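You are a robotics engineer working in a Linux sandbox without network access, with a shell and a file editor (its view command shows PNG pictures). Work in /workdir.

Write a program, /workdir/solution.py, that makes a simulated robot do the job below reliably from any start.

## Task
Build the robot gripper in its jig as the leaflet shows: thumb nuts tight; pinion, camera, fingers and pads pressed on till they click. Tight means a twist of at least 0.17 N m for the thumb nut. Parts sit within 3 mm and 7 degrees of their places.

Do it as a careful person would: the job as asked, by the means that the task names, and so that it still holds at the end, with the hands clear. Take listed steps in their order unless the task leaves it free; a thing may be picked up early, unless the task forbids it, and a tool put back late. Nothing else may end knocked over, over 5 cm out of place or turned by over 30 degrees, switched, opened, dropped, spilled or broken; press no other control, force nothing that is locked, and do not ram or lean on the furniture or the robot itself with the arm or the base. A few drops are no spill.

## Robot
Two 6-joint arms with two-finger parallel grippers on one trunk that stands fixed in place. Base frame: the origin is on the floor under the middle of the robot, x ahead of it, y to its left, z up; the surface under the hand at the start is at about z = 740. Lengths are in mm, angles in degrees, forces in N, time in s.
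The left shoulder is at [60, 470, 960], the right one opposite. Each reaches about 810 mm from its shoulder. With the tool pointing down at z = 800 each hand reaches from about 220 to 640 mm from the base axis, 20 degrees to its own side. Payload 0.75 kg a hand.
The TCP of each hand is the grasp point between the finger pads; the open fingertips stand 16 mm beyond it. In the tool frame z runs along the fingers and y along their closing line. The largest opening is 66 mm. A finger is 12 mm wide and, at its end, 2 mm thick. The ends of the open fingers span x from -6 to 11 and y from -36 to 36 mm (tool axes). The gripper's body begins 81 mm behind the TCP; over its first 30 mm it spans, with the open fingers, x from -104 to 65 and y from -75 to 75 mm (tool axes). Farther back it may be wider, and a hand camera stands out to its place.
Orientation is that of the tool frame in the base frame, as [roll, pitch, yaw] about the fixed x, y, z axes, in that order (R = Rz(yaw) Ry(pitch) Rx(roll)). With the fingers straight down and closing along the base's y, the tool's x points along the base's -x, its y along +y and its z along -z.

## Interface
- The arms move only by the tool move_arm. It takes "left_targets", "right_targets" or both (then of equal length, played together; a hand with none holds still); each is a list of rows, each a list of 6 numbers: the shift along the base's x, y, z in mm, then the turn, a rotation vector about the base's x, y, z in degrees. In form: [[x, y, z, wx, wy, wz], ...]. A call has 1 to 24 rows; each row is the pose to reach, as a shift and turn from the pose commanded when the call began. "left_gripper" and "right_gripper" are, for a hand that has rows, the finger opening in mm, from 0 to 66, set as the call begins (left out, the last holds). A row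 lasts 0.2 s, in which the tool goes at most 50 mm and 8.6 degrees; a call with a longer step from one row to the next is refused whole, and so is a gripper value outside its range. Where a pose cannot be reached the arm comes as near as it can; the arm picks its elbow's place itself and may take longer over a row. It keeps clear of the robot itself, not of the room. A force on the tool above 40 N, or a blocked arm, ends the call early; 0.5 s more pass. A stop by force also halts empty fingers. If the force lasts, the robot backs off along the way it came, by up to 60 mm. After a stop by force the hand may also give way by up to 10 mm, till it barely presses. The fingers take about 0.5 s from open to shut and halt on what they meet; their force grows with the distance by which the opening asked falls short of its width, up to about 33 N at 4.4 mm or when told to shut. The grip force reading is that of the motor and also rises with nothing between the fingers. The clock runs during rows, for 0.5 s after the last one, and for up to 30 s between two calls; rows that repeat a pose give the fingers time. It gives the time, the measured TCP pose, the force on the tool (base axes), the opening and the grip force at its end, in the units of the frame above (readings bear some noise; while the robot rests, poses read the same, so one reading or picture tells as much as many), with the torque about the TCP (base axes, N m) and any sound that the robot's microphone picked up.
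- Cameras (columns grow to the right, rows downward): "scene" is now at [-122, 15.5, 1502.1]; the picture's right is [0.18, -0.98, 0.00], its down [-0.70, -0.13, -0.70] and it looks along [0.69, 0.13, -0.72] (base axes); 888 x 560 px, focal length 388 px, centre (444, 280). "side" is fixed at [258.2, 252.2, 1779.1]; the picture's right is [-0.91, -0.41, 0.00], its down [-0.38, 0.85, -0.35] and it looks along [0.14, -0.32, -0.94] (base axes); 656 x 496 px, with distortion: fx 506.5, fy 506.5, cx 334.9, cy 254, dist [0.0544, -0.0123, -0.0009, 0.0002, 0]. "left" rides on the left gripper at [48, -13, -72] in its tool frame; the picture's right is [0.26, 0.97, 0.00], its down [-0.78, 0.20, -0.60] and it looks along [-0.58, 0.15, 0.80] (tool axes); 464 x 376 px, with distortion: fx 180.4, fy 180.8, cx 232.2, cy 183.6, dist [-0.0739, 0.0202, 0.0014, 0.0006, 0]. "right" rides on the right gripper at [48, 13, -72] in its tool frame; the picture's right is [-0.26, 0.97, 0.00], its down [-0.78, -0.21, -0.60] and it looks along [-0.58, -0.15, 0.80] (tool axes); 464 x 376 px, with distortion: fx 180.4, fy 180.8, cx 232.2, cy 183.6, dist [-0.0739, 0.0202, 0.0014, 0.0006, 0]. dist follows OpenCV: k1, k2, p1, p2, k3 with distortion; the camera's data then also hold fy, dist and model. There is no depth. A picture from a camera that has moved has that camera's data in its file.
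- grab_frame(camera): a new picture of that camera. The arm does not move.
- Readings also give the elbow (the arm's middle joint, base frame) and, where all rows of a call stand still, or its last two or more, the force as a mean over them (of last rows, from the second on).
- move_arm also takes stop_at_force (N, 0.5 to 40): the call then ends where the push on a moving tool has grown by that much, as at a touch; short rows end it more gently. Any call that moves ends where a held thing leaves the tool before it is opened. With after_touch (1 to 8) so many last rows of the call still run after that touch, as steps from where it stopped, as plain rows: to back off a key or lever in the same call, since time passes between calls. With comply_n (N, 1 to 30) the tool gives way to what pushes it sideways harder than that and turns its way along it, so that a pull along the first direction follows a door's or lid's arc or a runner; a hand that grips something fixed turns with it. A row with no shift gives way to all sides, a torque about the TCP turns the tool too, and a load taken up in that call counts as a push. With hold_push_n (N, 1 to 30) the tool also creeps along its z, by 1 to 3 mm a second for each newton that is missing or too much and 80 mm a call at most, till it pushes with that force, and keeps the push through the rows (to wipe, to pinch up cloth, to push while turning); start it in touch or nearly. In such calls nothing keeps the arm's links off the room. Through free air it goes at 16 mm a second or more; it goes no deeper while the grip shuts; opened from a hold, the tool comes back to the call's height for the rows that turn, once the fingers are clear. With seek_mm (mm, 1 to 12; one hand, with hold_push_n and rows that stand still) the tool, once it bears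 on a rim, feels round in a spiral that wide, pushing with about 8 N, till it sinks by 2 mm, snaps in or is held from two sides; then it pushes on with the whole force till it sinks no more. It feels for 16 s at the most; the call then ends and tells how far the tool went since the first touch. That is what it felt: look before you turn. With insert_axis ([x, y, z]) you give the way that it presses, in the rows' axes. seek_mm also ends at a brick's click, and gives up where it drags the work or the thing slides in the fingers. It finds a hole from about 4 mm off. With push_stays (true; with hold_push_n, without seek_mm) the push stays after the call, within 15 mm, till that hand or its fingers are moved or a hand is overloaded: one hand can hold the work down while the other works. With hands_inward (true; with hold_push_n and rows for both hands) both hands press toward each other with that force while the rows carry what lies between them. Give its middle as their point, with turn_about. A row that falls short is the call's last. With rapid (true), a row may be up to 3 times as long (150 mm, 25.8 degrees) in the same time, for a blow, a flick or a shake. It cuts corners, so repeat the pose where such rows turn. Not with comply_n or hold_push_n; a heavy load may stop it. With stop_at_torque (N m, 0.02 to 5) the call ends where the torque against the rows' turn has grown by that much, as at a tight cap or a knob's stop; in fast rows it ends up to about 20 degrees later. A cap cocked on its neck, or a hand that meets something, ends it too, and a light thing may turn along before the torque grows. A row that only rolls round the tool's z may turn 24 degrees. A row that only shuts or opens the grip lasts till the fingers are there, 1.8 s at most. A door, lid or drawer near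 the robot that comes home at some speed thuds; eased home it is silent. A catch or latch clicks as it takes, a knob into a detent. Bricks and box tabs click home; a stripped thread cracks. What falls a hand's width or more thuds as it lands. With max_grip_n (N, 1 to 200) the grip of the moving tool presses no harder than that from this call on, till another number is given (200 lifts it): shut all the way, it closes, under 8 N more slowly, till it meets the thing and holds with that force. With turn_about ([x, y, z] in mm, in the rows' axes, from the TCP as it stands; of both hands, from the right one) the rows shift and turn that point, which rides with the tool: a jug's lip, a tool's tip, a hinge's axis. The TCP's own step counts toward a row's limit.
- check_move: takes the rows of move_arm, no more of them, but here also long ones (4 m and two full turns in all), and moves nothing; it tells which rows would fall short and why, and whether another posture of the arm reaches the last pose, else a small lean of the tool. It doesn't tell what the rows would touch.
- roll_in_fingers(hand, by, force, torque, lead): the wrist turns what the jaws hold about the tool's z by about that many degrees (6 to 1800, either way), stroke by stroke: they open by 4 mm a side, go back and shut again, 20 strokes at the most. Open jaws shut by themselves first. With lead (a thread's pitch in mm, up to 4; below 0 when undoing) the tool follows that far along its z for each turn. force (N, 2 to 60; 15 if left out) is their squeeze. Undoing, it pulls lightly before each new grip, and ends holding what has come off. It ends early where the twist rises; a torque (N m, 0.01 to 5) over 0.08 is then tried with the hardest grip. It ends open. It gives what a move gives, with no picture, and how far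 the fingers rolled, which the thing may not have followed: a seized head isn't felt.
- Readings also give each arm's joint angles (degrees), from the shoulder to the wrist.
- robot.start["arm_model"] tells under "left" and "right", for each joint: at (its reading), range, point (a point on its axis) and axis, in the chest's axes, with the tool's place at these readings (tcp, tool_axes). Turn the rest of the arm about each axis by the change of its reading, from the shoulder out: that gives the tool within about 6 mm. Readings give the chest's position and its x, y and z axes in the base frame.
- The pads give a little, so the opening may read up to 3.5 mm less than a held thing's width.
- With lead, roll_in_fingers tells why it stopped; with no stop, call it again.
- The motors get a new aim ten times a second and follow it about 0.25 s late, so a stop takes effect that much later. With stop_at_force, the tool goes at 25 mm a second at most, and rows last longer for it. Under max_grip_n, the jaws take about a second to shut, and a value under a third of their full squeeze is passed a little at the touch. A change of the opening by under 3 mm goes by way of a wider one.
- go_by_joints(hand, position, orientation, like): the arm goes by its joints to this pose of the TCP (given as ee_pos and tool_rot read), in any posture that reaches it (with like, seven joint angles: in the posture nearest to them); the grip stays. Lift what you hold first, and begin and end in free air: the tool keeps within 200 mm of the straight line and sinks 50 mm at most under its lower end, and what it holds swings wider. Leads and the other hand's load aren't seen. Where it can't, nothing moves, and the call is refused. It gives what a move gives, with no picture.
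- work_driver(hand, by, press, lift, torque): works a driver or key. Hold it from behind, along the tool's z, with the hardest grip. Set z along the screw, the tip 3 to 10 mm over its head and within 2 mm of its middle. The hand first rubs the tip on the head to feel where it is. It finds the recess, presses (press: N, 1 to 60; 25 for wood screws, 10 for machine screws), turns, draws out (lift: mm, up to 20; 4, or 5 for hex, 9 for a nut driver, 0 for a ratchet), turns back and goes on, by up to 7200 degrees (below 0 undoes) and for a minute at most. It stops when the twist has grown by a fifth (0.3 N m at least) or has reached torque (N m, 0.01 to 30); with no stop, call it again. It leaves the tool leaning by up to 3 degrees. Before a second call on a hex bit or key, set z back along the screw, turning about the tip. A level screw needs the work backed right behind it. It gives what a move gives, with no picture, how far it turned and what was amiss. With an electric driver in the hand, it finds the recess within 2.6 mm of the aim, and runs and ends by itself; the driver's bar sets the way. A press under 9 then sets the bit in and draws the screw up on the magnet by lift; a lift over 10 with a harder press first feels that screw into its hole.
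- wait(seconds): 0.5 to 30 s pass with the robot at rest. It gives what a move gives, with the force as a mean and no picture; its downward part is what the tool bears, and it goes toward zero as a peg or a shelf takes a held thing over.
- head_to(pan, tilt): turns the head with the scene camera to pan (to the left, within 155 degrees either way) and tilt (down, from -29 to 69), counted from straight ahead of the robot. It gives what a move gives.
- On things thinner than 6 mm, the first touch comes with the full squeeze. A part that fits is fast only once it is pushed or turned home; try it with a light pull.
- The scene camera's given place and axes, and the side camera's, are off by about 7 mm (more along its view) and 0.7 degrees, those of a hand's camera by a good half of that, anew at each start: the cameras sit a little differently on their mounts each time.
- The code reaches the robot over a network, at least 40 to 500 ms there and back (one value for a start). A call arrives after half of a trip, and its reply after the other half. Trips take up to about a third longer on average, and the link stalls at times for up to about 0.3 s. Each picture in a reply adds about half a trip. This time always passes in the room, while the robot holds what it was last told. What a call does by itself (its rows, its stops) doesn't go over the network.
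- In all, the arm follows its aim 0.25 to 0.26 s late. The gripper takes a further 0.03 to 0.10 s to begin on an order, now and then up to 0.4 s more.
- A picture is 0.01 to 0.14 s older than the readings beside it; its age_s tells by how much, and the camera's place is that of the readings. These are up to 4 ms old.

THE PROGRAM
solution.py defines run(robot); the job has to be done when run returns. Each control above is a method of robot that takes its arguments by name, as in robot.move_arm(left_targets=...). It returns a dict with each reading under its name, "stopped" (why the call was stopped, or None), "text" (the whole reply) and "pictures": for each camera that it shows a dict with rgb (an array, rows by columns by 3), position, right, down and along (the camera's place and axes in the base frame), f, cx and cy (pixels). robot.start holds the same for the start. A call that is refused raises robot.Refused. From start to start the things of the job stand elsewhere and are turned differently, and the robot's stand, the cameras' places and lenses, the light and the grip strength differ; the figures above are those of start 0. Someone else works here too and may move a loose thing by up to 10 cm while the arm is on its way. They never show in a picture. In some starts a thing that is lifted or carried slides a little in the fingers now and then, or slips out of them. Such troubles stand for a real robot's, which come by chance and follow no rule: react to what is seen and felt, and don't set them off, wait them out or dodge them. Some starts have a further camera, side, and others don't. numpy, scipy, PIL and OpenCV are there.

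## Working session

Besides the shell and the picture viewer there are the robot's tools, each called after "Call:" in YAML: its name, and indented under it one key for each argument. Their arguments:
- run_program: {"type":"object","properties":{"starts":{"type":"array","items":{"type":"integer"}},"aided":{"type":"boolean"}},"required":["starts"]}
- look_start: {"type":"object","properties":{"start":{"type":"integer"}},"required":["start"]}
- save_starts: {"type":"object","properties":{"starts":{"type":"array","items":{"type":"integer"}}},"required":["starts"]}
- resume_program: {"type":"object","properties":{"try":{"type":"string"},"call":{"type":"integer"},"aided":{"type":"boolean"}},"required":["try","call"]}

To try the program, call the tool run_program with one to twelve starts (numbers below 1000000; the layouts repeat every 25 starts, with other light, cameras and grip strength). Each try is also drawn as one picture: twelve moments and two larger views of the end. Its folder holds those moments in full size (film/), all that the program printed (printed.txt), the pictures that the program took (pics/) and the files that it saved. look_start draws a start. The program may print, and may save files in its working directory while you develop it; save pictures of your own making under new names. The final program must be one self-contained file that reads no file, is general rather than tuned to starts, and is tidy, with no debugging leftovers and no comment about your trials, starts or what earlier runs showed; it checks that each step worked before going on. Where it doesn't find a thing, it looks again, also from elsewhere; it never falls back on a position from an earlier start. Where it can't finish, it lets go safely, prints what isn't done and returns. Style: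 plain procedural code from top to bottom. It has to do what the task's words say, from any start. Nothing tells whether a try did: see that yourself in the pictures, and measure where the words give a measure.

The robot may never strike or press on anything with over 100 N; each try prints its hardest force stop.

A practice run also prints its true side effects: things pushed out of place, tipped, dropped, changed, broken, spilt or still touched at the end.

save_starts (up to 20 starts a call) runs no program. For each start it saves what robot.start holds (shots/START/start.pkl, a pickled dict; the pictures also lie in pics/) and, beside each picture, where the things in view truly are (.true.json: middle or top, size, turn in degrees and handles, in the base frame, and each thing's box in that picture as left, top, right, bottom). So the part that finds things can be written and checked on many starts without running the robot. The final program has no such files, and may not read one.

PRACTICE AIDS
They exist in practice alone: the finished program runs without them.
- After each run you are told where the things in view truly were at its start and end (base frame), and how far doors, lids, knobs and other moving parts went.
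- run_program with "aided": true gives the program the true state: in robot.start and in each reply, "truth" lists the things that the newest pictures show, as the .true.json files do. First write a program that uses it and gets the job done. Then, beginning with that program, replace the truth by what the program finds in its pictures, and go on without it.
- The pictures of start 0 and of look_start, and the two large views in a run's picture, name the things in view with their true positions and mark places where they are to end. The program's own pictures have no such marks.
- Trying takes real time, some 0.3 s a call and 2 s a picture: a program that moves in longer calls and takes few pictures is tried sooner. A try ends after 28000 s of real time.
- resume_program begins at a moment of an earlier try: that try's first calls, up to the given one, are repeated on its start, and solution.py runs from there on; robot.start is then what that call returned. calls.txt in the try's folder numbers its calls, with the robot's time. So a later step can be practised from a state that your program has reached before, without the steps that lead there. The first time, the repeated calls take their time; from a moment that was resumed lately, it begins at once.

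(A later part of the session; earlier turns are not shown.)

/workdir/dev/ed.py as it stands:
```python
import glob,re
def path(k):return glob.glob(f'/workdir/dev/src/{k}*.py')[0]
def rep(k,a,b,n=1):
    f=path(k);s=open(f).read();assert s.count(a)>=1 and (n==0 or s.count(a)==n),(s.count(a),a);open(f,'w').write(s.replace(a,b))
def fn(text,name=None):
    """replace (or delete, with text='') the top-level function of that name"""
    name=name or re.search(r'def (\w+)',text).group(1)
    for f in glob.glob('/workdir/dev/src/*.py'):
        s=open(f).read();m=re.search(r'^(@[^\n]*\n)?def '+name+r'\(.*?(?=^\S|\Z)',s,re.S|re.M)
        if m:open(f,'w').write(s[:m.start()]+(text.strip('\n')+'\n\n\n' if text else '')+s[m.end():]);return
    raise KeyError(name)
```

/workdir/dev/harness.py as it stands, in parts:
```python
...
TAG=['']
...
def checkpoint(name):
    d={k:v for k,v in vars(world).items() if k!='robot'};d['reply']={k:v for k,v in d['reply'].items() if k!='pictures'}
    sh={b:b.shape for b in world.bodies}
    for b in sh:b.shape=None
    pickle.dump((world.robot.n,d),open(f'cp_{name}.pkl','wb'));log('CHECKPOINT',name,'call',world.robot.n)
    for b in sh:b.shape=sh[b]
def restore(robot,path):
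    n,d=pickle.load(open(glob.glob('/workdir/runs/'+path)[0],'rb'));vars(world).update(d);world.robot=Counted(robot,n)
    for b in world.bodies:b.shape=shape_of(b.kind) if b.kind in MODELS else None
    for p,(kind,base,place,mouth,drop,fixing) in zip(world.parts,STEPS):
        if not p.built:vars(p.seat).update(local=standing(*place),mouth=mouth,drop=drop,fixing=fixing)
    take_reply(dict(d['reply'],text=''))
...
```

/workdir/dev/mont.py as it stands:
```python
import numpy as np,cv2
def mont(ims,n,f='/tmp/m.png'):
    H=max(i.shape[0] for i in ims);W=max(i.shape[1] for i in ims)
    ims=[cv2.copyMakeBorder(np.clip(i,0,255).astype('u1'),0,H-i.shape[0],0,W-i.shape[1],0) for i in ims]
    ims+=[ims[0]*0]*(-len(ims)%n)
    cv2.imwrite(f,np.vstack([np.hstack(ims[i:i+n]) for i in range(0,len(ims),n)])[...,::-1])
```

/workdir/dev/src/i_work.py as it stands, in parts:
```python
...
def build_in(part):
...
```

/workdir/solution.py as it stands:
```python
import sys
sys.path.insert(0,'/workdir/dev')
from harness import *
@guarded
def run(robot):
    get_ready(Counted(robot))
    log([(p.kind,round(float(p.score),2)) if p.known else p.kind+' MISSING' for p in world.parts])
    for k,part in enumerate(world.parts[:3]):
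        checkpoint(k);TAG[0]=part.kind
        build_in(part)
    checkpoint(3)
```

```bash
cd /workdir; cat dev/src/g_find.py dev/src/h_plan.py
```

```text
# ---------------------------------------------------------------- finding parts by colour and shape

def tints(view):
    """Each pixel's red against green and green against blue, and its brightness, as logarithms."""
    red, green, blue = np.log(view.soft + 8).transpose(2, 0, 1)
    return np.dstack([red - green, green - blue]), green


def table_tint(view):
    pixels = np.mgrid[5:view.rgb.shape[1]:8, 5:view.rgb.shape[0]:8].reshape(2, -1).T
    spots = on_level(view, pixels, TABLE)
    shown = on_table(spots, 50) & unhidden(view, spots, [arm.tool for arm in world.arms])
    return np.median(tints(view)[0][pixels[shown, 1], pixels[shown, 0]], 0)


def on_table(points, margin=0.0):
    """Whether points lie over the part of the table that is in front of the leaflet."""
    ahead, aside, _ = (points - world.jig.T[:3, 3]).T
    return (ahead > margin - 330) & (ahead < np.where(abs(aside) > 300, 300, 190) - margin) & (abs(aside) < 610 - margin)


def colours(view):
    """For each stuff, the pixels that may show it."""
    if view.colours is None:
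        tint, light = tints(view)
        u, w = (tint - view.camera.tint).transpose(2, 0, 1)
        hue, strength = np.arctan2(w, u) / DEG, np.hypot(u, w)
        warmth = cv2.GaussianBlur(u + w, (0, 0), 0.9)
        table = ((abs(warmth) < 0.05) & (strength < 0.15)) * np.exp(light - 5) + 1e-4
        dark = light < cv2.blur(light * table, (51, 51)) / cv2.blur(table, (51, 51)) - 0.52
        found = {name: (hue > low) & (hue < high) & (strength > least) for name, low, high, least in (
            ("red", -15, 24, 0.33), ("orange", 24, 58, 0.38), ("brass", 60, 100, 0.36),
            ("green", 105, 175, 0.2), ("blue", -165, -100, 0.2))}
        vivid = cv2.dilate((strength > 0.33).astype(np.uint8), np.ones((5, 5))) > 0
        pale = (warmth > 0.065) & ~vivid & ~dark
        view.colours = dict(found, yellow=found["brass"], black=dark & (strength < 0.3) & ~found["green"], white=pale, steel=pale)
    return view.colours


def stuffs_of(kind):
    return {solid[0] for solid in shape_of(kind).solids}


def colour_mask(view, kind):
    return np.any([colours(view)[stuff] for stuff in stuffs_of(kind)], 0).astype(np.uint8)


def paint(view, shape, T, canvas=None, corner=(0, 0)):
    """Fills the pixels that a shape covers."""
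    canvas = np.zeros(view.rgb.shape[:2], np.uint8) if canvas is None else canvas
    pixels = np.rint((project(view, apply(T, shape.probes))[0] - corner) * 8).astype(np.int32)
    for members in shape.members:
        cv2.fillConvexPoly(canvas, cv2.convexHull(pixels[members]), 1, cv2.LINE_8, 3)
    return canvas


def grown(mask, pixels):
    return cv2.dilate(mask, cv2.getStructuringElement(cv2.MORPH_ELLIPSE, (2 * pixels + 1,) * 2))


def keep_view(view):
    """Ties a picture to the camera's present pose, and notes which pixels the robot hides."""
    covered = None
    for body in solid_bodies():
        if body.shape.solids[0][0] == "robot" and body.parent is not view.camera.parent:
            if project(view, apply(body.T, body.shape.middle))[1] > 20:
                covered = paint(view, body.shape, body.T, covered)
    view.open = 1 - grown(covered, 3)
    view.camera = Record(T=view.T, J=0, parent=world.table, tint=view.camera.tint)
    return view


def overlap(view, kind, T):
    """How well a part at a pose fills a patch of its colour, from 0 to 1, and how many of its pixels show."""
    shape = shape_of(kind)
    pixels, depth = project(view, apply(T, shape.corners))
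    if in_picture(view, pixels).mean() < 0.6 or depth.min() < 20:
        return 0.0, 0
    (left, top), (right, bottom) = np.maximum(pixels.min(0) - 6, 0).astype(int), (pixels.max(0) + 7).astype(int)
    window = np.s_[top:bottom, left:right]
    mask, shown = colour_mask(view, kind)[window], view.open[window]
    whole = paint(view, shape, T, np.zeros_like(mask), (left, top))
    inside, around = whole & shown, (grown(whole, 3) - grown(whole, 1)) & shown
    if inside.sum() < 0.6 * whole.sum() or not around.any():
        return 0.0, 0
    return mask[inside > 0].mean() * (1 - mask[around > 0].mean()), int(inside.sum())


def floor_under(view, pixel):
    """The height of the table or of the work where a pixel looks."""
    eye, spot = view.T[:3, 3], on_level(view, pixel, TABLE)
    share = min(cast(body.shape, body.T, eye, spot)[0][0] for body in solid_bodies() if body.built)
    return eye[2] + min(share, 1) * (TABLE - eye[2])


def guesses_in(view, kind, rests):
    """Poses at which a part would cover one of the patches of its colour."""
    shape, mask = shape_of(kind), colour_mask(view, kind) & view.open
    _, _, stats, centres = cv2.connectedComponentsWithStats(cv2.morphologyEx(mask, cv2.MORPH_CLOSE, np.ones((2, 2))))
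    for area, centre, rest in ((a, c, r) for a, c in zip(stats[1:, 4], centres[1:] - 0.5) if a > 20 for r in rests):
        floor = floor_under(view, centre)
        level = floor + apply(rest, shape.middle)[2]
        spot = on_level(view, centre, level)[0]
        if not on_table(spot) or np.linalg.norm(spot - view.T[:3, 3]) > 420:
            continue
        if not 0.2 < area / (paint(view, shape, standing(*spot[:2], floor) @ rest).sum() + 1) < 2.5:
            continue
        tried = []
        for yaw in range(0, max(SYMMETRY.get(kind, 360), 1) if abs(rest[2, 2]) > 0.99 else 360, 15):
            T = standing(*spot[:2], floor, yaw) @ rest
            for _ in range(2):
                moments = cv2.moments(paint(view, shape, T) & view.open, True)
                if moments["m00"]:
                    T[:3, 3] += spot - on_level(view, np.array([moments["m10"], moments["m01"]]) / moments["m00"], level)[0]
            tried.append((overlap(view, kind, T)[0], T))
        scores = np.array([score for score, _ in tried])
        peaks = (scores >= np.roll(scores, 1)) & (scores >= np.roll(scores, -1)) & (scores > max(scores.max() - 0.1, 0.25))
        yield from sorted(itertools.compress(tried, peaks), key=lambda guess: -guess[0])[:4]


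def apart(kind, A, B):
    """The distance and the angle between two poses of a part, leaving out turns that make no difference."""
    period, middle = SYMMETRY.get(kind, 360), shape_of(kind).middle
    between = inverse(A) @ B
    return np.linalg.norm(apply(between, middle) - middle), np.hypot(tilt_of(between), period and wrap(yaw_of(between), period))


def try_guess(views, part, T):
    """Fits a part to the pictures that show it best, from a guess; gives a score from 0 to 1."""
    views = sorted((view for view in views if overlap(view, part.kind, T)[1]), key=lambda view: -overlap(view, part.kind, T)[1])[:4]
    up = abs(T[2, :3])
    suppose(part, world.table, T, np.r_[2.5 - 1.8 * up, (0.3 if up[2] > 0.99 else 3) + 5 * up])
    fits = []
    for view in views:
        fits.append(observe(view, part, 0.25) or 0.0)
        loosen(part, [0.7, 0.7, 0.3, 0.1, 0.1, 0.5])
    scores, weights = np.array([overlap(view, part.kind, part.T) for view in views]).reshape(-1, 2).T
    weights = np.sqrt(weights)
    return (scores + fits) @ weights / (2 * weights.sum() + 0.3 * weights.max(initial=1))


def spin_mask(part):
    """Leaves out the turn of a round part about its own axis."""
    return np.array([1, 1, 1, 1, 1, SYMMETRY.get(part.kind) != 0])


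def lies_still(part, T):
    """Notes that a part rests at about this pose: flat on the table, if it is near that."""
    rests = [rest @ standing(0, 0, 0, yaw) for rest in rests_of(part.kind) for yaw in range(0, 360, SYMMETRY.get(part.kind, 360) or 2)]
    rest = max(rests, key=lambda rest: rest[2, :3] @ T[2, :3])
    if abs(T[2, 3] - rest[2, 3] - TABLE) < 4 and rest[2, :3] @ T[2, :3] > 0.99:
        T = standing(*apply(T, part.shape.middle)[:2], TABLE, yaw_of(T @ inverse(rest))) @ rest
    up = abs(T[2, :3])
    suppose(part, world.table, T, np.r_[2 - 1.8 * up, 0.2 + 2 * up] * spin_mask(part))


def identify(views, parts, fallen=False):
    """Looks for parts in kept pictures, and marks those that it finds as known."""
    found = []
    for part in parts:
        part.known = False
    for kind, part in {part.kind: part for part in parts}.items():
        rests, tried = rests_of(kind)[:None if fallen else 1], []
        for _, T in sorted((guess for view in views for guess in guesses_in(view, kind, rests)), key=lambda guess: -guess[0]):
            fresh = all(np.any(np.array(apart(kind, T, old)) > [8, 20]) for old in tried)
            if fresh and len(tried) < (40 if fallen else 14) and has_room(part, T):
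                tried.append(T)
                found.append((try_guess(views, part, T) - 0.03 * (T[2, 2] < 0.9), kind, part.T))
    for score, kind, T in sorted(found, key=lambda item: -item[0]):
        part = next((part for part in parts if part.kind == kind and not part.known), None)
        if part and score > (0.4 if kind == "roller" else 0.55) and has_room(part, T):
            part.known, part.score = True, score
            lies_still(part, T)
    return found


def has_room(part, T):
    others = [body for body in solid_bodies() if body is not part and body.shape.solids[0][0] != "robot"]
    return clearance(part.shape, T, others, 0) > -2.5 and not any(
        gaps(body.shape, apply(inverse(body.T) @ T, [part.shape.middle])).min() < 0 for body in others)


# ---------------------------------------------------------------- room for the hands

def obstacles(arm, *spared):
    """All that this arm's hand must keep clear of, but the table."""
    spared = (arm.tool, arm.palm, arm.held, *spared)
    return [body for body in solid_bodies() if body not in spared] + [world.leaflet]


def things_around(part):
    return [body for body in (world.jig, world.housing, *world.parts) if body.known and body is not part] + [world.leaflet]


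def bottom_of(shape, T):
    return (shape.corners @ T[2, :3]).min() + T[2, 3]


def top_of(shape, T):
    return (shape.corners @ T[2, :3]).max() + T[2, 3]


def hand_room(arm, T, opening, bodies, cap):
    """The gap around a hand at a pose; its palm counts as a little larger than it is."""
    palm = min(clearance(arm.palm.shape, T, bodies, cap + 5), bottom_of(arm.palm.shape, T) - TABLE) - 5
    return min(palm, clearance(fingers_shape(round(opening)), T, bodies, cap))


def way_is_clear(arm, start, end, opening, margin=14.0):
    bodies = obstacles(arm)
    for q in np.linspace(start, end, int((abs(end - start) / [2.5, 2.5, 3, 7, 7, 14]).max()) + 2):
        T = pose_at(arm, q)
        loads = [(fingers_shape(round(max(width, 0))), T) for width in (arm.opening, opening)] + [(arm.palm.shape, T)]
        loads += [(arm.held.shape, T @ arm.held.local)] if arm.held else []
        if any(min(bottom_of(*load) - TABLE, clearance(*load, bodies, margin)) < margin for load in loads):
            return False
    return True


def travel(arm, T, opening=None, rest=2):
    """Takes the tool to a pose: up, over by the lowest way that is clear, and down."""
    ends = arm.tool.T, T
    for level in np.arange(min(end[2, 3] for end in ends), TABLE + 340, 25):
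        start, end = (joints_near(arm, raised(pose, max(level - pose[2, 3], 0)), q).clip(JOINT_LOW - [0, 0, 5, 0, 0, 0], JOINT_HIGH)
                      for pose, q in zip(ends, (arm.q, joints_for(arm, T))))
        if way_is_clear(arm, start, end, arm.opening if opening is None else opening):
            if level > ends[0][2, 3] + 3:
                go(arm, [start], rest=0, pace=0.6)
            return go(arm, [end] + [joints_for(arm, T)] * int(level > T[2, 3]), opening, rest, 0.8)
    raise Trouble(f"the {arm.hand} arm has no clear way")


def park(arm):
    if np.linalg.norm(offset(arm.tool.T, parking(arm))[:3]) > 40:
        travel(arm, parking(arm), rest=0)


def strain(arm, poses):
    """How ill each of many tool poses suits an arm; infinite for those out of its reach."""
    q = joints_for(arm, poses)
    beyond = [(q[..., 1] - 57) / 6, (50 - q[..., 2]) / 14, (30 - q[..., 4]) / 12, (q[..., 4] - 105) / 12,
              (abs(q[..., 3]) - 145) / 20, (abs(q[..., 5]) - 145) / 20, np.arccos(np.clip(-poses[..., 2, 2], -1, 1)) / DEG / 40]
    return np.where(within_limits(q), np.square(np.maximum(beyond, 0)).sum(0), np.inf)


def frames(positions, rotations):
    poses = np.tile(np.eye(4), (len(positions), 1, 1))
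    poses[:, :3, :3], poses[:, :3, 3] = rotations, positions
    return poses


def viewpoint(arm, points, spared, other_eye=None, shunned=(), elevation=35):
    """A tool pose from which the hand's camera sees some points well, and from another side than other_eye."""
    middle, bodies = points.mean(0), obstacles(arm) + list(shunned)
    heading, lean, roll, away = np.array(list(itertools.product(
        range(0, 360, 15), (0, 15, 30, 42, 54, 66), (0, 45, -45, 90, -90, 180), (50, 70, 100, 140)))).T
    R = leaning(heading, lean, roll)
    poses = frames(middle - R[:, :, 0] * 12 - R[:, :, 2] * away[:, None], R)
    eyes = (poses @ arm.camera.local)[:, :3, 3]
    sight = unit(eyes - middle)
    cost = 0.1 * strain(arm, poses) + away / 50 + ((np.arcsin(sight[:, 2]) / DEG - elevation) / 20) ** 2
    cost += abs(joints_for(arm, poses) - arm.q).max(1) / 250
    if other_eye is not None:
        cost += 3 * (sight @ unit(other_eye - middle)) ** 2
    for outermost in ((3, -34, 16, 1), (3, 34, 16, 1), (0, -70, -81, 1), (0, 70, -81, 1)):
        spots = (poses @ outermost)[:, :3]
        cost[spots[:, 2] < TABLE + 28] = np.inf
        for body in bodies:
            near = np.isfinite(cost) & (np.linalg.norm(spots - apply(body.T, body.shape.middle), axis=1) < body.shape.radius + 24)
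            cost[near] += np.where(gaps(body.shape, apply(inverse(body.T), spots[near])).min(1) < 24, np.inf, 0)
    screens, order = [body for body in bodies if body not in spared], np.argsort(cost)[:min(np.isfinite(cost).sum(), 200)]
    for k in order:
        cost[k] += 4 * (1 - unhidden(Record(T=frame(eyes[k])), points, screens).mean())
    for k in order[np.argsort(cost[order])]:
        if all(hand_room(arm, raised(poses[k], up), 66, bodies, 16) >= 16 for up in (-4, 30, 70)):
            return poses[k]
    return None


# ---------------------------------------------------------------- choosing grips
#
# A hand can only reach the jig with its fingers leaning. Where no one grip suits both the place
# of a part and its seat, the part is set down on the table and gripped anew, by either hand.

# Where the fingertips take a part: x, z, the heading along which the jaws lie, its width there, and a drawback.
SITES = {"battery": [(0, 27, 90, 18, 0), (0, 27, 0, 32, 0)], "controller": [(0, 27, 90, 14, 0), (0, 27, 0, 38, 0)],
         "servo": [(0, 27, 0, 20, 0), (0, 27, 90, 40, 0)], "deck": [(0, 2.5, 0, 58, 0), (-30, 2.5, 0, 58, 2)],
         "cover": [(0, 1.2, 0, 58, 0), (-30, 1.2, 0, 58, 3)] + [(0, 8, heading, 6, 2) for heading in (40, 65, 90, 115, 140)],
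         "pinion": [(0, 3, 0, 17, 0)], "roller": [(2, 4.5, 0, 12, 0)], "spacer": [(0, 4, 0, 16, 0)],
         "camera": [(0, 4, 0, 24, 0)], "nut": [(0, 13, 0, 24, 0)], "rack": [(0, 18, 0, 10, 0), (0, 18, 90, 10, 0)],
         "finger": [(0, 6, 0, 22, 0), (0, 6, 90, 22, 0), (-1, 22, 0, 21, 0)], "pad": [(0, 10, 0, 24, 0), (0, 10, 90, 16, 0)]}


@functools.cache
def grips_of(kind, upright):
    """Tool poses in a part's own frame, the width that each spans, and their drawbacks."""
    most, grips = 56 if upright else 176, []
    for (x, z, heading, width, drawback), lean, roll in itertools.product(
            SITES[kind.split()[-1]], range(0 if kind in SYMMETRY else -most, most + 1, 4 if upright else 8), (0, 180)):
        R = leaning(heading, lean, roll)
        deeper = np.interp(abs(lean), [56, 80, 100, 124], [0, 2.5, 2.5, 0])
        grips.append((frame(np.array([x, 0, z + 4.9 * abs(R[2, 0])]) - R @ (TIP - deeper * UP), R), width, drawback))
    return [np.array(column) for column in zip(*grips)]


def stances(kind, T):
    """The poses that are the same as T for this part."""
    period = SYMMETRY.get(kind, 360)
    if period == 0 and abs(T[2, 2]) < 0.9:
        T, period = T @ standing(0, 0, 0, np.arctan2(T[2, 1], T[2, 0]) / DEG), 180
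    return [T @ standing(0, 0, 0, yaw) for yaw in range(0, 360, period or 10)]


def free_spots(part):
    """Places on the table with room around them."""
    taken = np.vstack([apply(body.T, body.shape.probes[::3])[:, :2] for body in [world.jig, *world.parts]
                       if body.known and body is not part])
    spots = np.mgrid[300:580:20, -400:401:20].reshape(2, -1).T
    room = np.array([np.linalg.norm(taken - spot, axis=1).min() for spot in spots])
    chosen = []
    for k in np.argsort(abs(spots[:, 0] - 420) / 20 - room.clip(0, 75)):
        if room[k] > 35 and all(np.linalg.norm(spots[k] - spot) > 70 for spot in chosen):
            chosen.append(spots[k])
    return chosen


def opening_at(arm, part, T, width):
    """The widest useful opening with which the hand can come down on a part, and the room that is left then."""
    for spare in (12, 8, 5):
        room = min(hand_room(arm, raised(T, up), min(width + spare, 66), things_around(part), 8) for up in (0, 15, 35))
        if room > 3:
            break
    return min(width + spare, 66), room - (12 - spare) / 4


def shortfall(arm, part, T, width):
    """How far above a part's seat the hand has to let go of it."""
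    bodies = things_around(part)
    for short in np.arange(0, part.seat.drop + 0.1, 1.5):
        if all(hand_room(arm, raised(T, short + up), min(width + 4, 66), bodies, 2) > 1 for up in (0, 10, 25)):
            return short
    return np.inf


def crowding(arm, part, pose, T, width, group):
    """What it costs that things are in the way of a grip at a part's place (group 0), its seat (1) or on the table."""
    if group == 1:
        return 0.2 * shortfall(arm, part, T, width) + 20 * (width < 8)
    if group > 1 and clearance(part.shape, pose, things_around(part), 12) < 12:
        return np.inf
    room = opening_at(arm, part, T, width)[1]
    return (8 - room) ** 2 / 12 if room > -1 and bottom_of(fingers_shape(width), T) > TABLE + 0.3 else np.inf


def cheapest_route(cost, groups):
    """The hops (arm, pose taken at, grip, pose left at) that lead from group 0 to group 1."""
    firsts = np.flatnonzero(np.diff(groups, prepend=-1))
    left = np.where(groups == 1, 0, np.inf).astype(np.float32)
    for _ in range(5):
        leaving = cost + left[:, None]
        taking = cost + leaving.min(1, keepdims=True) + 3
        before, left = left, np.minimum(left, np.minimum.reduceat(taking.min((0, 2)), firsts)[groups])
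        if left[0] == before[0] < np.inf:
            break
    route, group = [], 0
    while group != 1 and left[0] < np.inf:
        members = np.flatnonzero(groups == group)
        arm, member, hold = np.unravel_index(taking[:, members].argmin(), taking[:, members].shape)
        route.append((arm, members[member], hold, leaving[arm, :, hold].argmin()))
        group = groups[route[-1][3]]
    return route


def plan_hop(part):
    """The first hop of the best way to bring a part to its seat."""
    upright = tilt_of(part.T) < 20
    holds, widths, drawbacks = grips_of(part.kind, upright)
    places = [part.T, seat_pose(part)]
    for spot, rest in itertools.product(free_spots(part)[:24 if upright else 10], rests_of(part.kind)[:1 if upright else None]):
        period = max(SYMMETRY.get(part.kind, 360), 1) if abs(rest[2, 2]) > 0.99 else 360
        places += [standing(*spot, TABLE, yaw) @ rest for yaw in range(0, period, 15 if upright else 30)]
    groups, poses = map(np.array, zip(*[(k, T) for k, place in enumerate(places) for T in stances(part.kind, place)]))
    cost = np.full((2, len(poses), len(holds)), np.inf, np.float32)
    for k, (group, pose) in enumerate(zip(groups, poses)):
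        tools = pose @ holds
        level = (abs(tools[:, 2, 1]) < (0.1 if group else 0.35)) & (tools[:, 2, 2] < (-0.54 if group == 1 else -0.65))
        for side, arm in enumerate(world.arms):
            cost[side, k, level] = strain(arm, tools[level]) + drawbacks[level] + np.linalg.norm(pose[:3, 3] - part.T[:3, 3]) / 400
            if group == 1:
                cost[side, k, level] += 1.5 * strain(arm, raised(pose, part.seat.mouth + 15) @ holds[level])
    checked = set()
    while route := cheapest_route(cost, groups):
        entries = {(side, k, hold) for side, start, hold, end in route for k in (start, end)} - checked
        if not entries:
            side, start, hold, end = route[0]
            return Record(arm=world.arms[side], stance=inverse(part.T) @ poses[start], hold=holds[hold], width=widths[hold],
                          goal=poses[end], last=groups[end] == 1, hops=len(route), cost=[cost[s, k, h] for s, a, h, b in route for k in (a, b)])
        for side, k, hold in entries:
            cost[side, k, hold] += crowding(world.arms[side], part, poses[k], poses[k] @ holds[hold], widths[hold], groups[k])
        checked |= entries
    raise Trouble(f"no grip brings the {part.kind} to its place")


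# ---------------------------------------------------------------- the leaflet's steps
#
# Each part in its order: the part that guides it; its x, y, z and turn on that one; how high above
# this seat it meets its guide; how far it may slide down by itself; and how it is made fast.

STEPS = [("battery", "housing", (-50, 0, 3, 0), 33, 12, None),
         ("controller", "housing", (34, 0, 3, 0), 33, 12, None),
         ("servo", "housing", (-10, 0, 3, 0), 33, 12, None),
         ("deck", "housing", (0, 0, 36, 0), 43.6, 3, None),
         ("pinion", "servo", (10, 0, 44.7, 0), 10.2, 0, "click"),
         ("blue rack", "deck", (-38, 0, 11.5, 180), 11, 0, None),
         ("orange rack", "deck", (38, 0, 11.5, 0), 11, 0, None),
         ("spacer", "housing", (-72, 0, 47.5, 0), 32.1, 6, None),
         ("spacer", "housing", (72, 0, 47.5, 0), 32.1, 6, None),
         ("roller", "deck", (0, 23.45, 11.5, 0), 10.5, 6, None),
         ("roller", "deck", (0, -23.45, 11.5, 0), 10.5, 6, None),
         ("cover", "housing", (0, 0, 60.5, 0), 19.3, 0, None),
         ("palm camera", "cover", (0, 0, 7, 0), 7.9, 0, "click"),
         ("thumb nut", "housing", (-72, 0, 67.8, 0), 11.8, 0, "screw"),
         ("thumb nut", "housing", (72, 0, 67.8, 0), 11.8, 0, "screw"),
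         ("blue finger", "blue rack", (0, 0, 21, 0), 11.5, 0, "click"),
         ("orange finger", "orange rack", (0, 0, 21, 0), 11.5, 0, "click"),
         ("blue pad", "blue finger", (-4.7, 0, 40, 0), 19.2, 0, "click"),
         ("orange pad", "orange finger", (-4.7, 0, 40, 0), 19.2, 0, "click")]


def seat_pose(part):
    return part.seat.base.T @ part.seat.local
```

```bash
cd /workdir; cat dev/src/i_work.py; cat dev/lib.py; cat dev/v.py
```

```text
# ---------------------------------------------------------------- looking for parts

def look(arm, *bodies):
    view = snap(arm)
    return [track(view, body) for body in bodies]


def track(view, body):
    """Observes a body; one that is held may have slid in the fingers."""
    if any(body is arm.held for arm in world.arms):
        fit, cov = observe(view, body, keep=False) or 0.0, world.cov.copy()
        if fit < 0.88:
            loosen(body, [3, 0.2, 3, 0.7, 5, 0.7], body.parent.T @ frame(TIP))
            if (observe(view, body, keep=False) or 0.0) < max(fit + 0.06, 0.5):
                world.cov = cov
            else:
                log('  SLID', round(fit, 2))
    return observe(view, body) or 0.0


def survey(parts):
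    """Looks over the table with both hands."""
    views = []
    for arm in world.arms:
        for ahead, aside in ((-245, 90), (-245, 240), (-245, 390), (-115, 400), (-115, 270), (-115, 140),
                             (10, 150), (10, 280), (10, 410)):
            spot = world.jig.T[:3, 3] + [ahead, aside * arm.side, 120]
            poses = [frame(spot, leaning(0, lean)) for lean in (-10, 0, 10, 20, 30, 40)]
            for T in [T for T in poses if within_limits(joints_for(arm, T))][:1]:
                travel(arm, T, 66)
                view = snap(arm)
                observe(view, world.jig)
                views.append(keep_view(view))
        park(arm)
    identify(views, parts)


def inspect(part):
    """Looks at a part closely from two sides; tells whether it is there, or near there."""
    points = apply(part.T, part.shape.corners[::3])
    for arm in sorted(world.arms, key=lambda arm: -arm.side * part.T[1, 3]):
        views = []
        park(other_arm(arm))
        for elevation in (60, 42):
            T = viewpoint(arm, points, [part], views[0].T[:3, 3] if views else None, elevation=elevation)
            if T is not None:
                travel(arm, T, 66)
                views.append(keep_view(snap(arm)))
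        if views:
            identify(views, [part])
            return part.known
    return False


# ---------------------------------------------------------------- taking and setting down

def lower(arm, wanted):
    """Brings the fingertips down to a pose, by steps that grow smaller."""
    for _ in range(14):
        step = offset(arm.tool.T @ frame(TIP), wanted @ frame(TIP))
        if np.linalg.norm(step[:2]) > 2 + max(-step[2], 0) / 4 or np.linalg.norm(step[3:]) > 1.3 or step[2] > 2.5:
            glide(arm, [raised(wanted, 15), raised(wanted, 8)])
        elif step[2] < -1.2:
            sink(arm, step[:3] * [1, 1, 0.5] - 0.7 * UP)
        else:
            break


def pick(part, hop):
    arm = hop.arm
    lies_still(part, part.T @ hop.stance)
    opening = opening_at(arm, part, part.T @ hop.hold, hop.width)[0]
    above = top_of(part.shape, part.T) - bottom_of(fingers_shape(opening), part.T @ hop.hold)
    park(other_arm(arm))
    travel(arm, raised(part.T @ hop.hold, above + 25), opening)
    fits = look(arm, part)
    for height in [above + 8] + [8] * int(above > 14):
        glide(arm, [raised(part.T @ hop.hold, height)])
        fits += look(arm, part)
        if max(fits[-2:]) < 0.45:
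            raise Trouble(f"the {part.kind} is not where it was")
    lower(arm, part.T @ hop.hold)
    log('  pick miss', offset(arm.tool.T, part.T @ hop.hold))
    grip(arm, 0)
    log('  opening', arm.opening, hop.width)
    if abs(arm.opening - hop.width + 1.2) > 3:
        grip(arm, opening)
        raise Trouble(f"the {part.kind} was not gripped")
    hang(part, arm.tool, np.array([0.6, 0.6, 0.3, 1, 1, 1]) * spin_mask(part))
    part.local[1, 3] -= (part.local @ hop.hold)[1, 3]
    arm.held = part
    glide(arm, [raised(arm.tool.T, 20)])
    if look(arm, part)[0] < 0.45:
        log('  NOT SEEN IN HAND')
    log('  in hand', offset(part.T, arm.tool.T @ inverse(hop.hold)), arm.opening)


def let_go(arm, spare):
    part, width = arm.held, arm.opening + 1
    relax(arm)
    hang(part, world.table, np.array([0.7, 0.7, 0.7, 1.5, 1.5, 1.5]) * spin_mask(part))
    arm.held = None
    grip(arm, width + spare)
    glide(arm, [raised(arm.tool.T, top_of(part.shape, part.T) - bottom_of(arm.tool.shape, arm.tool.T) + 15)])


def put_down(part, hop):
    arm = hop.arm
    travel(arm, raised(hop.goal, 25) @ inverse(part.local))
    look(arm, part)
    glide(arm, [raised(hop.goal, 6) @ inverse(part.local)])
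    sink(arm, min(hop.goal[2, 3] - part.T[2, 3] - 3, -1.2) * UP)
    log('  put', offset(part.T, hop.goal))
    let_go(arm, opening_at(arm, part, arm.tool.T, hop.width)[0] - hop.width)
    lies_still(part, part.T)
    look(arm, part)
    log('  left at', offset(part.T, hop.goal))


# ---------------------------------------------------------------- fitting a part

def post_watcher(arm, part):
    """Sends the other hand to where its camera sees the part and its seat from a second side."""
    watcher, poses = other_arm(arm), [over_seat(part, height) for height in (0, part.seat.mouth, part.seat.mouth + 35)]
    shunned = [Record(shape=body.shape, T=T @ inverse(part.local), halo=0.6) for T in poses for body in (arm.tool, arm.palm)]
    low = part.shape.probes[part.shape.probes[:, 2] < 13]
    T = viewpoint(watcher, apply(raised(poses[1], 4), low[::len(low) // 20 + 1]), [part, arm.tool, arm.palm],
                  apply(poses[1] @ inverse(part.local), arm.camera.local[:3, 3]), shunned)
    if T is not None:
        travel(watcher, T, 66)
    return [watcher, arm] if T is not None else [arm]


def over_seat(part, height):
    return seat_pose(part) @ frame(height * UP)


def watch(arms, part):
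    views = [snap(arm) for arm in arms][::-1]
    return max([[track(view, body) for view in views] for body in dict.fromkeys([world.housing, part.seat.base, part])][-1])


def radial(arm, step):
    return np.r_[about(2, -arm.q[0]) @ step[:3], step[3:]]


def engage(arm, part, eyes):
    """Lowers a part until it has entered its guide.

    Pressed lightly on a rim, the part slides away from the shoulder. So it is set down a little short."""
    mouth, trim = part.seat.mouth, np.zeros(6)
    for attempt in range(12):
        short = np.r_[about(2, heading_to(arm, part.T[:3, 3])) @ [-1.0, 0, 0], 0, 0, 0]
        glide(arm, [nudged(over_seat(part, mouth + height), short + trim) @ inverse(part.local) for height in (19, 11)])
        trim += offset(part.T, nudged(over_seat(part, mouth + 11), short)) / (attempt + 2)
        loosen(part, [0.3, 0.1, 0.3, 0.3, 1.5, 0.3], arm.tool.T @ frame(TIP))
        loosen(world.housing, [0.1, 0.1, 0, 0, 0, 0.05])
        for stair in range(6):
            step = offset(part.T, nudged(over_seat(part, mouth), short))
            if step[2] > -3 and stair:
                break
            sink(arm, np.r_[step[:2], min(step[2] / 2, -1.2)])
            if stair == 0:
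                watch(eyes, part)
        log('  over', stair, radial(arm, -step + short), 'doubt', doubt(part, part.seat.base)[:3])
        if abs(radial(arm, step)[0]) > 1.3 or abs(radial(arm, step)[1]) > 0.8 or np.linalg.norm(step[3:]) > 1.5:
            continue
        sink(arm, np.r_[step[:2], min(step[2], 0)], 5)
        for sweep in range(3):
            log('  land', radial(arm, -offset(part.T, over_seat(part, mouth))))
            if height_of(part) < mouth - 3:
                return
            if sweep < 2:
                sink(arm, np.r_[offset(part.T, over_seat(part, mouth))[:2], -1.25], 5)
    raise Trouble(f"the {part.kind} did not find its place")


def bear_down(arm, point, depth, force):
    """Lowers the tool by some depth and then presses with a force."""
    way = np.clip((joints_near(arm, raised(arm.tool.T, -3), arm.q) - arm.q) / 0.04, -1, 1)
    aim = aim_for(arm, joints_near(arm, raised(arm.tool.T, -depth), arm.q), way)
    drive(arm, [aim, aim + push_offset(arm, point, force)][int(depth == 0):], rest=2, pace=0.12)


def height_of(part):
    return (inverse(seat_pose(part)) @ part.T)[2, 3]


def fit(part, hop):
    arm, seat = hop.arm, part.seat
    seat.local = inverse(seat.base.T) @ hop.goal
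    travel(arm, over_seat(part, seat.mouth + 28) @ inverse(part.local))
    eyes = post_watcher(arm, part)
    watch(eyes, part)
    engage(arm, part, eyes)
    short = min(shortfall(arm, part, seat_pose(part) @ inverse(part.local), hop.width), seat.drop)
    world.heard = ""
    for force in (0.5, 2, 5) + (10, 15, 20, 26) * (seat.fixing == "click"):
        bear_down(arm, part.T[:3, 3], max(height_of(part) - short, 0) * (force < 6), force)
        log('  bear', force, radial(arm, offset(part.T, seat_pose(part))), world.reply[arm.hand + '_force'], 'click' in world.heard)
        if "click" in world.heard or (seat.fixing is None and height_of(part) < short + 0.8):
            break
    loosen(part, np.array([0.5, 0.5, 0.5, 2, 2, 1]) * spin_mask(part))
    watch(eyes, part)
    log('  held at', offset(part.T, seat_pose(part)))
    let_go(arm, 5)
    suppose(part, seat.base, seat_pose(part), np.array([0.6, 0.6, 2, 1.5, 1.5, 1.5]) * spin_mask(part))
    fit = watch(eyes, part)
    log('SEATED', part.kind, round(fit, 2), offset(np.eye(4), inverse(seat_pose(part)) @ part.T))
    part.built = True
    park(other_arm(arm))


def build_in(part):
    if not (part.known and inspect(part)):
        survey([other for other in world.parts if not other.built])
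    log('PART', part.kind, part.known, round(part.score, 2), part.T[:3, 3], round(yaw_of(part.T)))
    for _ in range(5):
        if part.built:
            break
        hop = plan_hop(part)
        hop.local = inverse(part.seat.base.T) @ hop.goal
        log(' hop', hop.arm.hand, hop.width, 'lean', round(np.arccos(-hop.hold[2, 2]) / DEG), hop.last, joints_for(hop.arm, hop.goal @ hop.hold).round())
        try:
            pick(part, hop)
        except Trouble as trouble:
            log('TROUBLE', trouble)
            inspect(part)
            continue
        if hop.last:
            hop.goal = part.seat.base.T @ hop.local
            fit(part, hop)
        else:
            put_down(part, hop)


import os,glob,pickle,sys
os.environ.setdefault('OPENBLAS_NUM_THREADS','1')
for _f in sorted(glob.glob('/workdir/dev/src/*.py')): exec(compile(open(_f).read(),_f,'exec'))
from mont import mont
np.set_printoptions(precision=2,suppress=True,linewidth=200)
def load(r,tag=''): return [l for l in pickle.load(open(f'/workdir/runs/{r}/log.pkl','rb')) if 'rgb' in l and tag in l['tag']]
def overlay(view,show,bodies=None,k=3,crop=None,gain=1.,pad=12):
    L=[outline(view,b,bodies or show) for b in show]
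    H,W=view.rgb.shape[:2]
    if crop=='auto' and len(L[0].pixels):
        P=L[0].pixels;lo=np.maximum(P.min(0)-pad,0).astype(int);hi=np.minimum(P.max(0)+pad,[W,H]).astype(int);crop=(*lo,*hi);k=k/max(hi-lo)
    elif crop=='auto':crop=None;k=k/W
    x0,y0,x1,y1=crop or (0,0,W,H)
    im=cv2.resize(np.clip(255*(view.rgb[y0:y1,x0:x1]/255.)**(1/gain),0,255).astype('u1'),None,fx=k,fy=k,interpolation=cv2.INTER_CUBIC)
    for l,c in zip(L,itertools.cycle([(0,255,0),(255,0,255),(0,255,255),(255,0,0)])):
        for p,n,s in zip(l.pixels,l.normal,l.length):
            t=np.array([n[1],-n[0]])*s*.25;a,b=[tuple((((p+d-[x0,y0]+.5)*k-.5)*16).astype(int)) for d in (t,-t)]
            cv2.line(im,a,b,c,1,cv2.LINE_AA,4)
    return im
def grid(im,x0,y0,x1,y1,k,step=10,gain=1.):
    o=cv2.resize((255*(im[y0:y1,x0:x1]/255.)**(1/gain)).astype('u1'),None,fx=k,fy=k,interpolation=cv2.INTER_CUBIC)
    for x in range(-(-x0//step)*step,x1,step):
        X=int((x-x0+.5)*k);cv2.line(o,(X,0),(X,6),(255,0,0));cv2.putText(o,str(x),(X-10,17),0,.35,(255,0,0))
    for y in range(-(-y0//step)*step,y1,step):
        Y=int((y-y0+.5)*k);cv2.line(o,(0,Y),(6,Y),(255,0,0));cv2.putText(o,str(y),(8,Y+4),0,.35,(255,0,0))
    return o
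def tool(l,h): return frame(l['r'][h+'_ee_pos'],Rotation.from_euler('xyz',l['r'][h+'_tool_rot'],degrees=True).as_matrix())
def pview(p):
    return Record(rgb=p['rgb'],soft=cv2.GaussianBlur(p['rgb'].astype(np.float32),(0,0),.6),distances=None,colours=None,T=p['T'],f=p['f'],c=p['c'],dist=p['dist'])
def pics(r,tag=''): return [p for p in pickle.load(open(f'/workdir/runs/{r}/pics.pkl','rb')) if tag in p['tag']]
def phand(p): return Record(kind='hand',shape=fingers_shape(round(p['op'])),T=p['tool'],halo=.7)
def upright(p,c,r=30,n=360,gain=1.,up=UP):
    """virtual pinhole view aimed at c, covering +-r mm"""
    v=pview(p);z=unit(np.array(c,float)-v.T[:3,3]);x=unit(np.cross(z,up));y=np.cross(z,x);g=np.linspace(-r,r,n)
    u=project(v,c+g[None,:,None]*x+g[:,None,None]*y)[0].astype('f4')
    return 255*(cv2.remap(p['rgb'],u[...,0],u[...,1],cv2.INTER_CUBIC)/255.)**(1/gain)
def ortho(p,T,z,x0,x1,y0,y1,k=8,Tc=None):
    v=pview(p);X,Y=np.meshgrid(np.arange(x0*k,x1*k)/k,np.arange(y1*k,y0*k,-1)/k)
    u=project(v,apply(T,np.dstack([X,Y,X*0+z])))[0].astype('f4');return cv2.remap(p['rgb'],u[...,0],u[...,1],cv2.INTER_CUBIC)
LAY=pickle.load(open('/workdir/dev/layouts.pkl','rb'))
def truth(s,n):
    t=min([t for k,t in LAY[n] if k==s%25],key=lambda t:t['centre'][0]);return standing(*t['centre'][:2],740,t['yaw'])

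def shown(p,bodies,c=None,r=30,n=360,gain=1.,others=(),col=None):
    """upright close-up with outlines of bodies"""
    v=pview(p) if isinstance(p,dict) else p;b=bodies[0]
    if c is None:c=apply(b.T,b.shape.middle)
    e=v.T[:3,3];z=unit(np.array(c,float)-e);x=unit(np.cross(z,UP));y=np.cross(z,x);g=np.linspace(-r,r,n)
    u=project(v,c+g[None,:,None]*x+g[:,None,None]*y)[0].astype('f4')
    im=(255*(cv2.remap(v.rgb,u[...,0],u[...,1],cv2.INTER_CUBIC)/255.)**(1/gain)).astype('u1');D=np.linalg.norm(c-e)
    for b,cl in zip(bodies,itertools.cycle(col or [(0,255,0),(255,0,255),(0,255,255),(255,0,0)])):
        l=outline(v,b,list(bodies)+list(others),None);Q=l.points-e;Q=Q/(Q@z)[:,None]*D
        for a in np.c_[Q@x,Q@y]:
            if abs(a).max()<r:cv2.circle(im,tuple(((a+r)/(2*r)*(n-1)*16).astype(int)),14,cl,-1,cv2.LINE_AA,4)
    return im
def stream(r,want=None):
    f=open(glob.glob(f'/workdir/runs/{r}/pics.pks')[0],'rb')
    while True:
        try:p=pickle.load(f)
        except Exception:return
        if want is None or p['n'] in want:p['rgb']=cv2.imdecode(p.pop('jpg'),1)[...,::-1].copy();yield p
def pbodies(p): return [Record(kind=k,T=T,shape=fingers_shape(max(round(o),0)) if k=='hand' else shape_of(k),halo=.6 if k=='hand' else -.08) for k,T,o in p['bodies'] if k!=p['cam']+' palm']
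NAMES={'servo motor':'servo','motor controller':'controller','battery pack':'battery','guide deck':'deck','slotted cover':'cover','orange rack bar':'orange rack','blue rack bar':'blue rack','steel roller':'roller','cover spacer':'spacer','brass pinion':'pinion','thumb nut':'thumb nut','palm camera':'palm camera','orange finger':'orange finger'}
def true_parts(s):
    return [(k,standing(*t['centre'][:2],740,t['yaw'])@frame((28,-5,0) if 'rack' in k else (0,0,0))) for n,k in NAMES.items() for j,t in LAY[n] if j==s%25]
"""v.py RUN kind radius n n ...   close-ups (fitted outline if observed, else expected); radius 0 = whole pictures"""
import sys;sys.path.insert(0,'/workdir/dev')
from lib import *
r,kind,rad=sys.argv[1],sys.argv[2],float(sys.argv[3]);N=[int(a) for a in sys.argv[4:]];O={}
r=r if 'start' in r else r+'*'
try:
    f=open(glob.glob(f'/workdir/runs/{r}/obs.pks')[0],'rb')
    while True:n,k,T,fit=pickle.load(f);O[n,k]=T
except Exception:pass
ims=[]
for p in stream(r,N):
    B=pbodies(p)
    for (n,k),T in O.items():
        if n==p['n']:
            c=[b for b in B if b.kind==k]
            if c:min(c,key=lambda b:np.linalg.norm(b.T[:3,3]-(p['T']@T)[:3,3])).T=p['T']@T
    if rad:
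        b=min([b for b in B if kind in b.kind],key=lambda b:np.linalg.norm(b.T[:3,3]-apply(p['tool'],(10,0,40)))-(b.T[2,3]>760)*100);c=apply(b.T,b.shape.middle)
        near=[b]+[x for x in B if x is not b and np.linalg.norm(apply(x.T,x.shape.middle)-c)<x.shape.radius+rad]
        im=shown(p,near,c,rad,330,1.5,B) if not os.environ.get('RAW') else upright(p,c,rad,330,1.5).astype('u1')
    else:im=overlay(pview(p),[b for b in B if kind in b.kind],B,1,gain=1.4)
    ims.append(cv2.putText(np.ascontiguousarray(im),f"{p['n']} {p['cam'][0]} t{p['t']:.0f}",(3,12),0,.45,(255,0,0)))
mont(ims,min(len(ims),4 if rad else 3))
```

```bash
cd /workdir/dev; grep CHECKPOINT ../runs/025*/log.txt; grep -v "   obs" ../runs/025*/log.txt | tail -40
python - <<'E'
from ed import *
rep('h','(-50, 0, 3, 0), 33','(-50, 0, 4.5, 0), 31.5')
rep('h','(34, 0, 3, 0), 33','(34, 0, 4.5, 0), 31.5')
rep('h','(-10, 0, 3, 0), 33','(-10, 0, 4.5, 0), 31.5')
rep('h','(10, 0, 44.7, 0), 10.2','(10, 0, 44.4, 0), 10.5')
E
cat > exp_resume.py <<'E'
import sys
sys.path.insert(0,'/workdir/dev')
from harness import *
CP,UPTO='025*/cp_3.pkl',5
@guarded
def run(robot):
    restore(robot,CP)
    for k,part in enumerate(world.parts[:UPTO]):
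        if part.built:continue
        TAG[0]=part.kind
        build_in(part)
        checkpoint(k+1)
E
cp exp_resume.py ../solution.py; tail -3 ../runs/025*/calls.txt
```

```text
[104] CHECKPOINT 0 call 68
[252] CHECKPOINT 1 call 143
[381] CHECKPOINT 2 call 218
[530] CHECKPOINT 3 call 308
[313]   put [-0.23  0.19 -0.07  0.08  0.15 -0.42]
[317]   left at [-0.52  0.18 -0.01 -0.06  0.   -0.43]
[317]  hop right 14 lean 16 True [  42.   56.   53.  -15.   57. -139.]
[333]   pick miss [ 0.45  0.45  0.4   0.11 -0.22  0.29]
[335]   opening 13.0 14
[337]   in hand [ 0.4   0.04  0.09  0.06 -0.76 -0.18] 13.0
[354]   SLID 0.73
[360]   over 2 [-3.16 -1.15  1.78  0.32  0.15  0.04] doubt [0.29 0.33 0.27]
[363]   SLID 0.48
[366]   over 3 [-1.65  0.01  0.71 -0.3   0.04  0.16] doubt [0.54 0.38 0.33]
[368]   land [-0.43 -0.65 -2.6  -0.14 -0.28  0.12]
[370]   land [-0.33 -0.86 -9.85 -0.26 -0.27  0.04]
[372]   bear 0.5 [-0.6   1.34 -4.04  0.18  0.41 -0.  ] [1.0, 2.2, 4.4] False
[372]   SLID 0.7
[372]   held at [ 1.49 -0.79 -7.19  0.48 -1.6  -0.1 ]
[377] SEATED controller 0.83 [ 0.04 -0.25  1.21 -0.08 -1.09  0.24]
[381] CHECKPOINT 2 call 218
[400] PART servo True 0.76 [409.62 157.04 740.  ] -106
[400]  hop left 20 lean 0 False [-55.  40.  85.   2.  55. -57.]
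[419]   pick miss [-0.07 -0.07 -0.7  -0.2  -0.11 -0.07]
[421]   opening 19.1 20
[423]   in hand [-0.5   0.49  0.42  0.65  0.87 -1.  ] 19.1
[431]   put [-0.   -0.8  -0.1  -0.16 -0.09  0.07]
[436]   left at [-0.49 -1.02 -0.03 -0.04 -0.16 -0.87]
[436]  hop right 40 lean 24 True [  47.   59.   48.  -23.   55. -130.]
[464]   pick miss [ 0.45  0.61  1.28 -0.08  0.1  -0.16]
[466]   opening 39.2 40
[468]   in hand [-0.21 -0.09 -0.93  0.32  0.02  0.29] 39.2
[494]   over 2 [-1.8  -1.48  2.55 -0.18 -0.32  0.14] doubt [0.27 0.25 0.26]
[497]   SLID 0.63
[500]   over 3 [-0.96 -1.    2.83  0.47 -0.25  0.07] doubt [0.29 0.26 0.26]
[506]   over 2 [-2.44 -0.38  0.38 -0.26 -0.21 -0.05] doubt [0.3  0.29 0.29]
[513]   over 3 [-2.07 -0.32  0.46 -0.17  0.31 -0.06] doubt [0.29 0.28 0.27]
[514]   land [-1.8  -1.46 -2.9  -0.2  -0.09 -0.02]
[516]   land [-1.92 -1.76 -7.95 -0.19 -0.09 -0.31]
[518]   bear 0.5 [ 0.79  2.06 -7.68  0.17  0.27  0.14] [2.6, 3.4, 6.8] False
[518]   held at [-0.4   0.53 -7.59  0.29  0.35  0.29]
[524] SEATED servo 0.72 [-0.84  0.7   1.31 -0.56 -0.39 -0.07]
[530] CHECKPOINT 3 call 308
[530] cpu 40
306 524.1 s grab_frame
307 524.2 s grab_frame
308 529.6 s move_arm
```

Call:
resume_program:
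  try: "025_start2"
  call: 308
  aided: true

```text
start 2: the program ran to its end; ended at 815 s after 200 calls; force stops 0; side effects: gr pinion is still touched; picture: runs/026_start2/film.png
truly, at the start (base frame, mm): servo motor middle [414.0, 158.0, 767.0], turned -106.0 degrees; motor controller middle [397.0, 218.0, 760.0], turned -85.0 degrees; battery pack middle [346.0, 275.0, 760.0], turned -74.0 degrees; guide deck middle [522.0, 162.0, 751.0], turned -87.0 degrees; slotted cover middle [660.0, 248.0, 748.0], turned -108.0 degrees; orange rack bar middle [316.0, -204.0, 757.0], turned -62.0 degrees; steel roller middle [417.0, -122.0, 745.0], turned -59.0 degrees; cover spacer middle [634.0, -319.0, 746.0], turned -77.0 degrees; blue rack bar middle [453.0, -366.0, 757.0], turned -111.0 degrees; steel roller middle [453.0, -212.0, 745.0], turned -79.0 degrees; cover spacer middle [510.0, -418.0, 746.0], turned -115.0 degrees; brass pinion middle [562.0, 316.0, 745.0], turned -110.0 degrees; thumb nut middle [667.0, -127.0, 751.0], turned -58.0 degrees; thumb nut middle [557.0, -254.0, 751.0], turned -67.0 degrees; palm camera middle [619.0, -220.0, 749.0], turned -106.0 degrees; orange finger middle [579.0, -385.0, 770.0], turned -92.0 degrees
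truly, at the end (base frame, mm): servo motor middle [556.0, -54.0, 779.0], turned -90.0 degrees; motor controller middle [555.0, -98.0, 772.0], turned -89.0 degrees; battery pack middle [554.0, -15.0, 772.0], turned 91.0 degrees; guide deck middle [556.0, -64.0, 795.0], turned -90.0 degrees; slotted cover middle [660.0, 248.0, 748.0], turned -108.0 degrees; orange rack bar middle [316.0, -204.0, 757.0], turned -62.0 degrees; steel roller middle [417.0, -122.0, 745.0], turned -59.0 degrees; cover spacer middle [634.0, -319.0, 746.0], turned -77.0 degrees; blue rack bar middle [453.0, -366.0, 757.0], turned -111.0 degrees; steel roller middle [453.0, -212.0, 745.0], turned -79.0 degrees; cover spacer middle [510.0, -418.0, 746.0], turned -115.0 degrees; brass pinion middle [555.0, -67.0, 813.0], turned -140.0 degrees; thumb nut middle [667.0, -127.0, 751.0], turned -58.0 degrees; thumb nut middle [557.0, -254.0, 751.0], turned -67.0 degrees; palm camera middle [619.0, -220.0, 749.0], turned -106.0 degrees; orange finger middle [579.0, -385.0, 770.0], turned -92.0 degrees
Traceback (most recent call last):
  File "/workdir/dev/harness.py", line 30, in run
    try:f(robot)
        ~^^^^^^^
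  File "solution.py", line 11, in run
    build_in(part)
    ~~~~~~~~^^^^^^
  File "/workdir/dev/src/i_work.py", line 232, in build_in
    fit(part, hop)
    ~~~^^^^^^^^^^^
  File "/workdir/dev/src/i_work.py", line 195, in fit
    engage(arm, part, eyes)
    ~~~~~~^^^^^^^^^^^^^^^^^
  File "/workdir/dev/src/i_work.py", line 175, in engage
    raise Trouble(f"the {part.kind} did not find its place")
lib.Trouble: the pinion did not find its place
```

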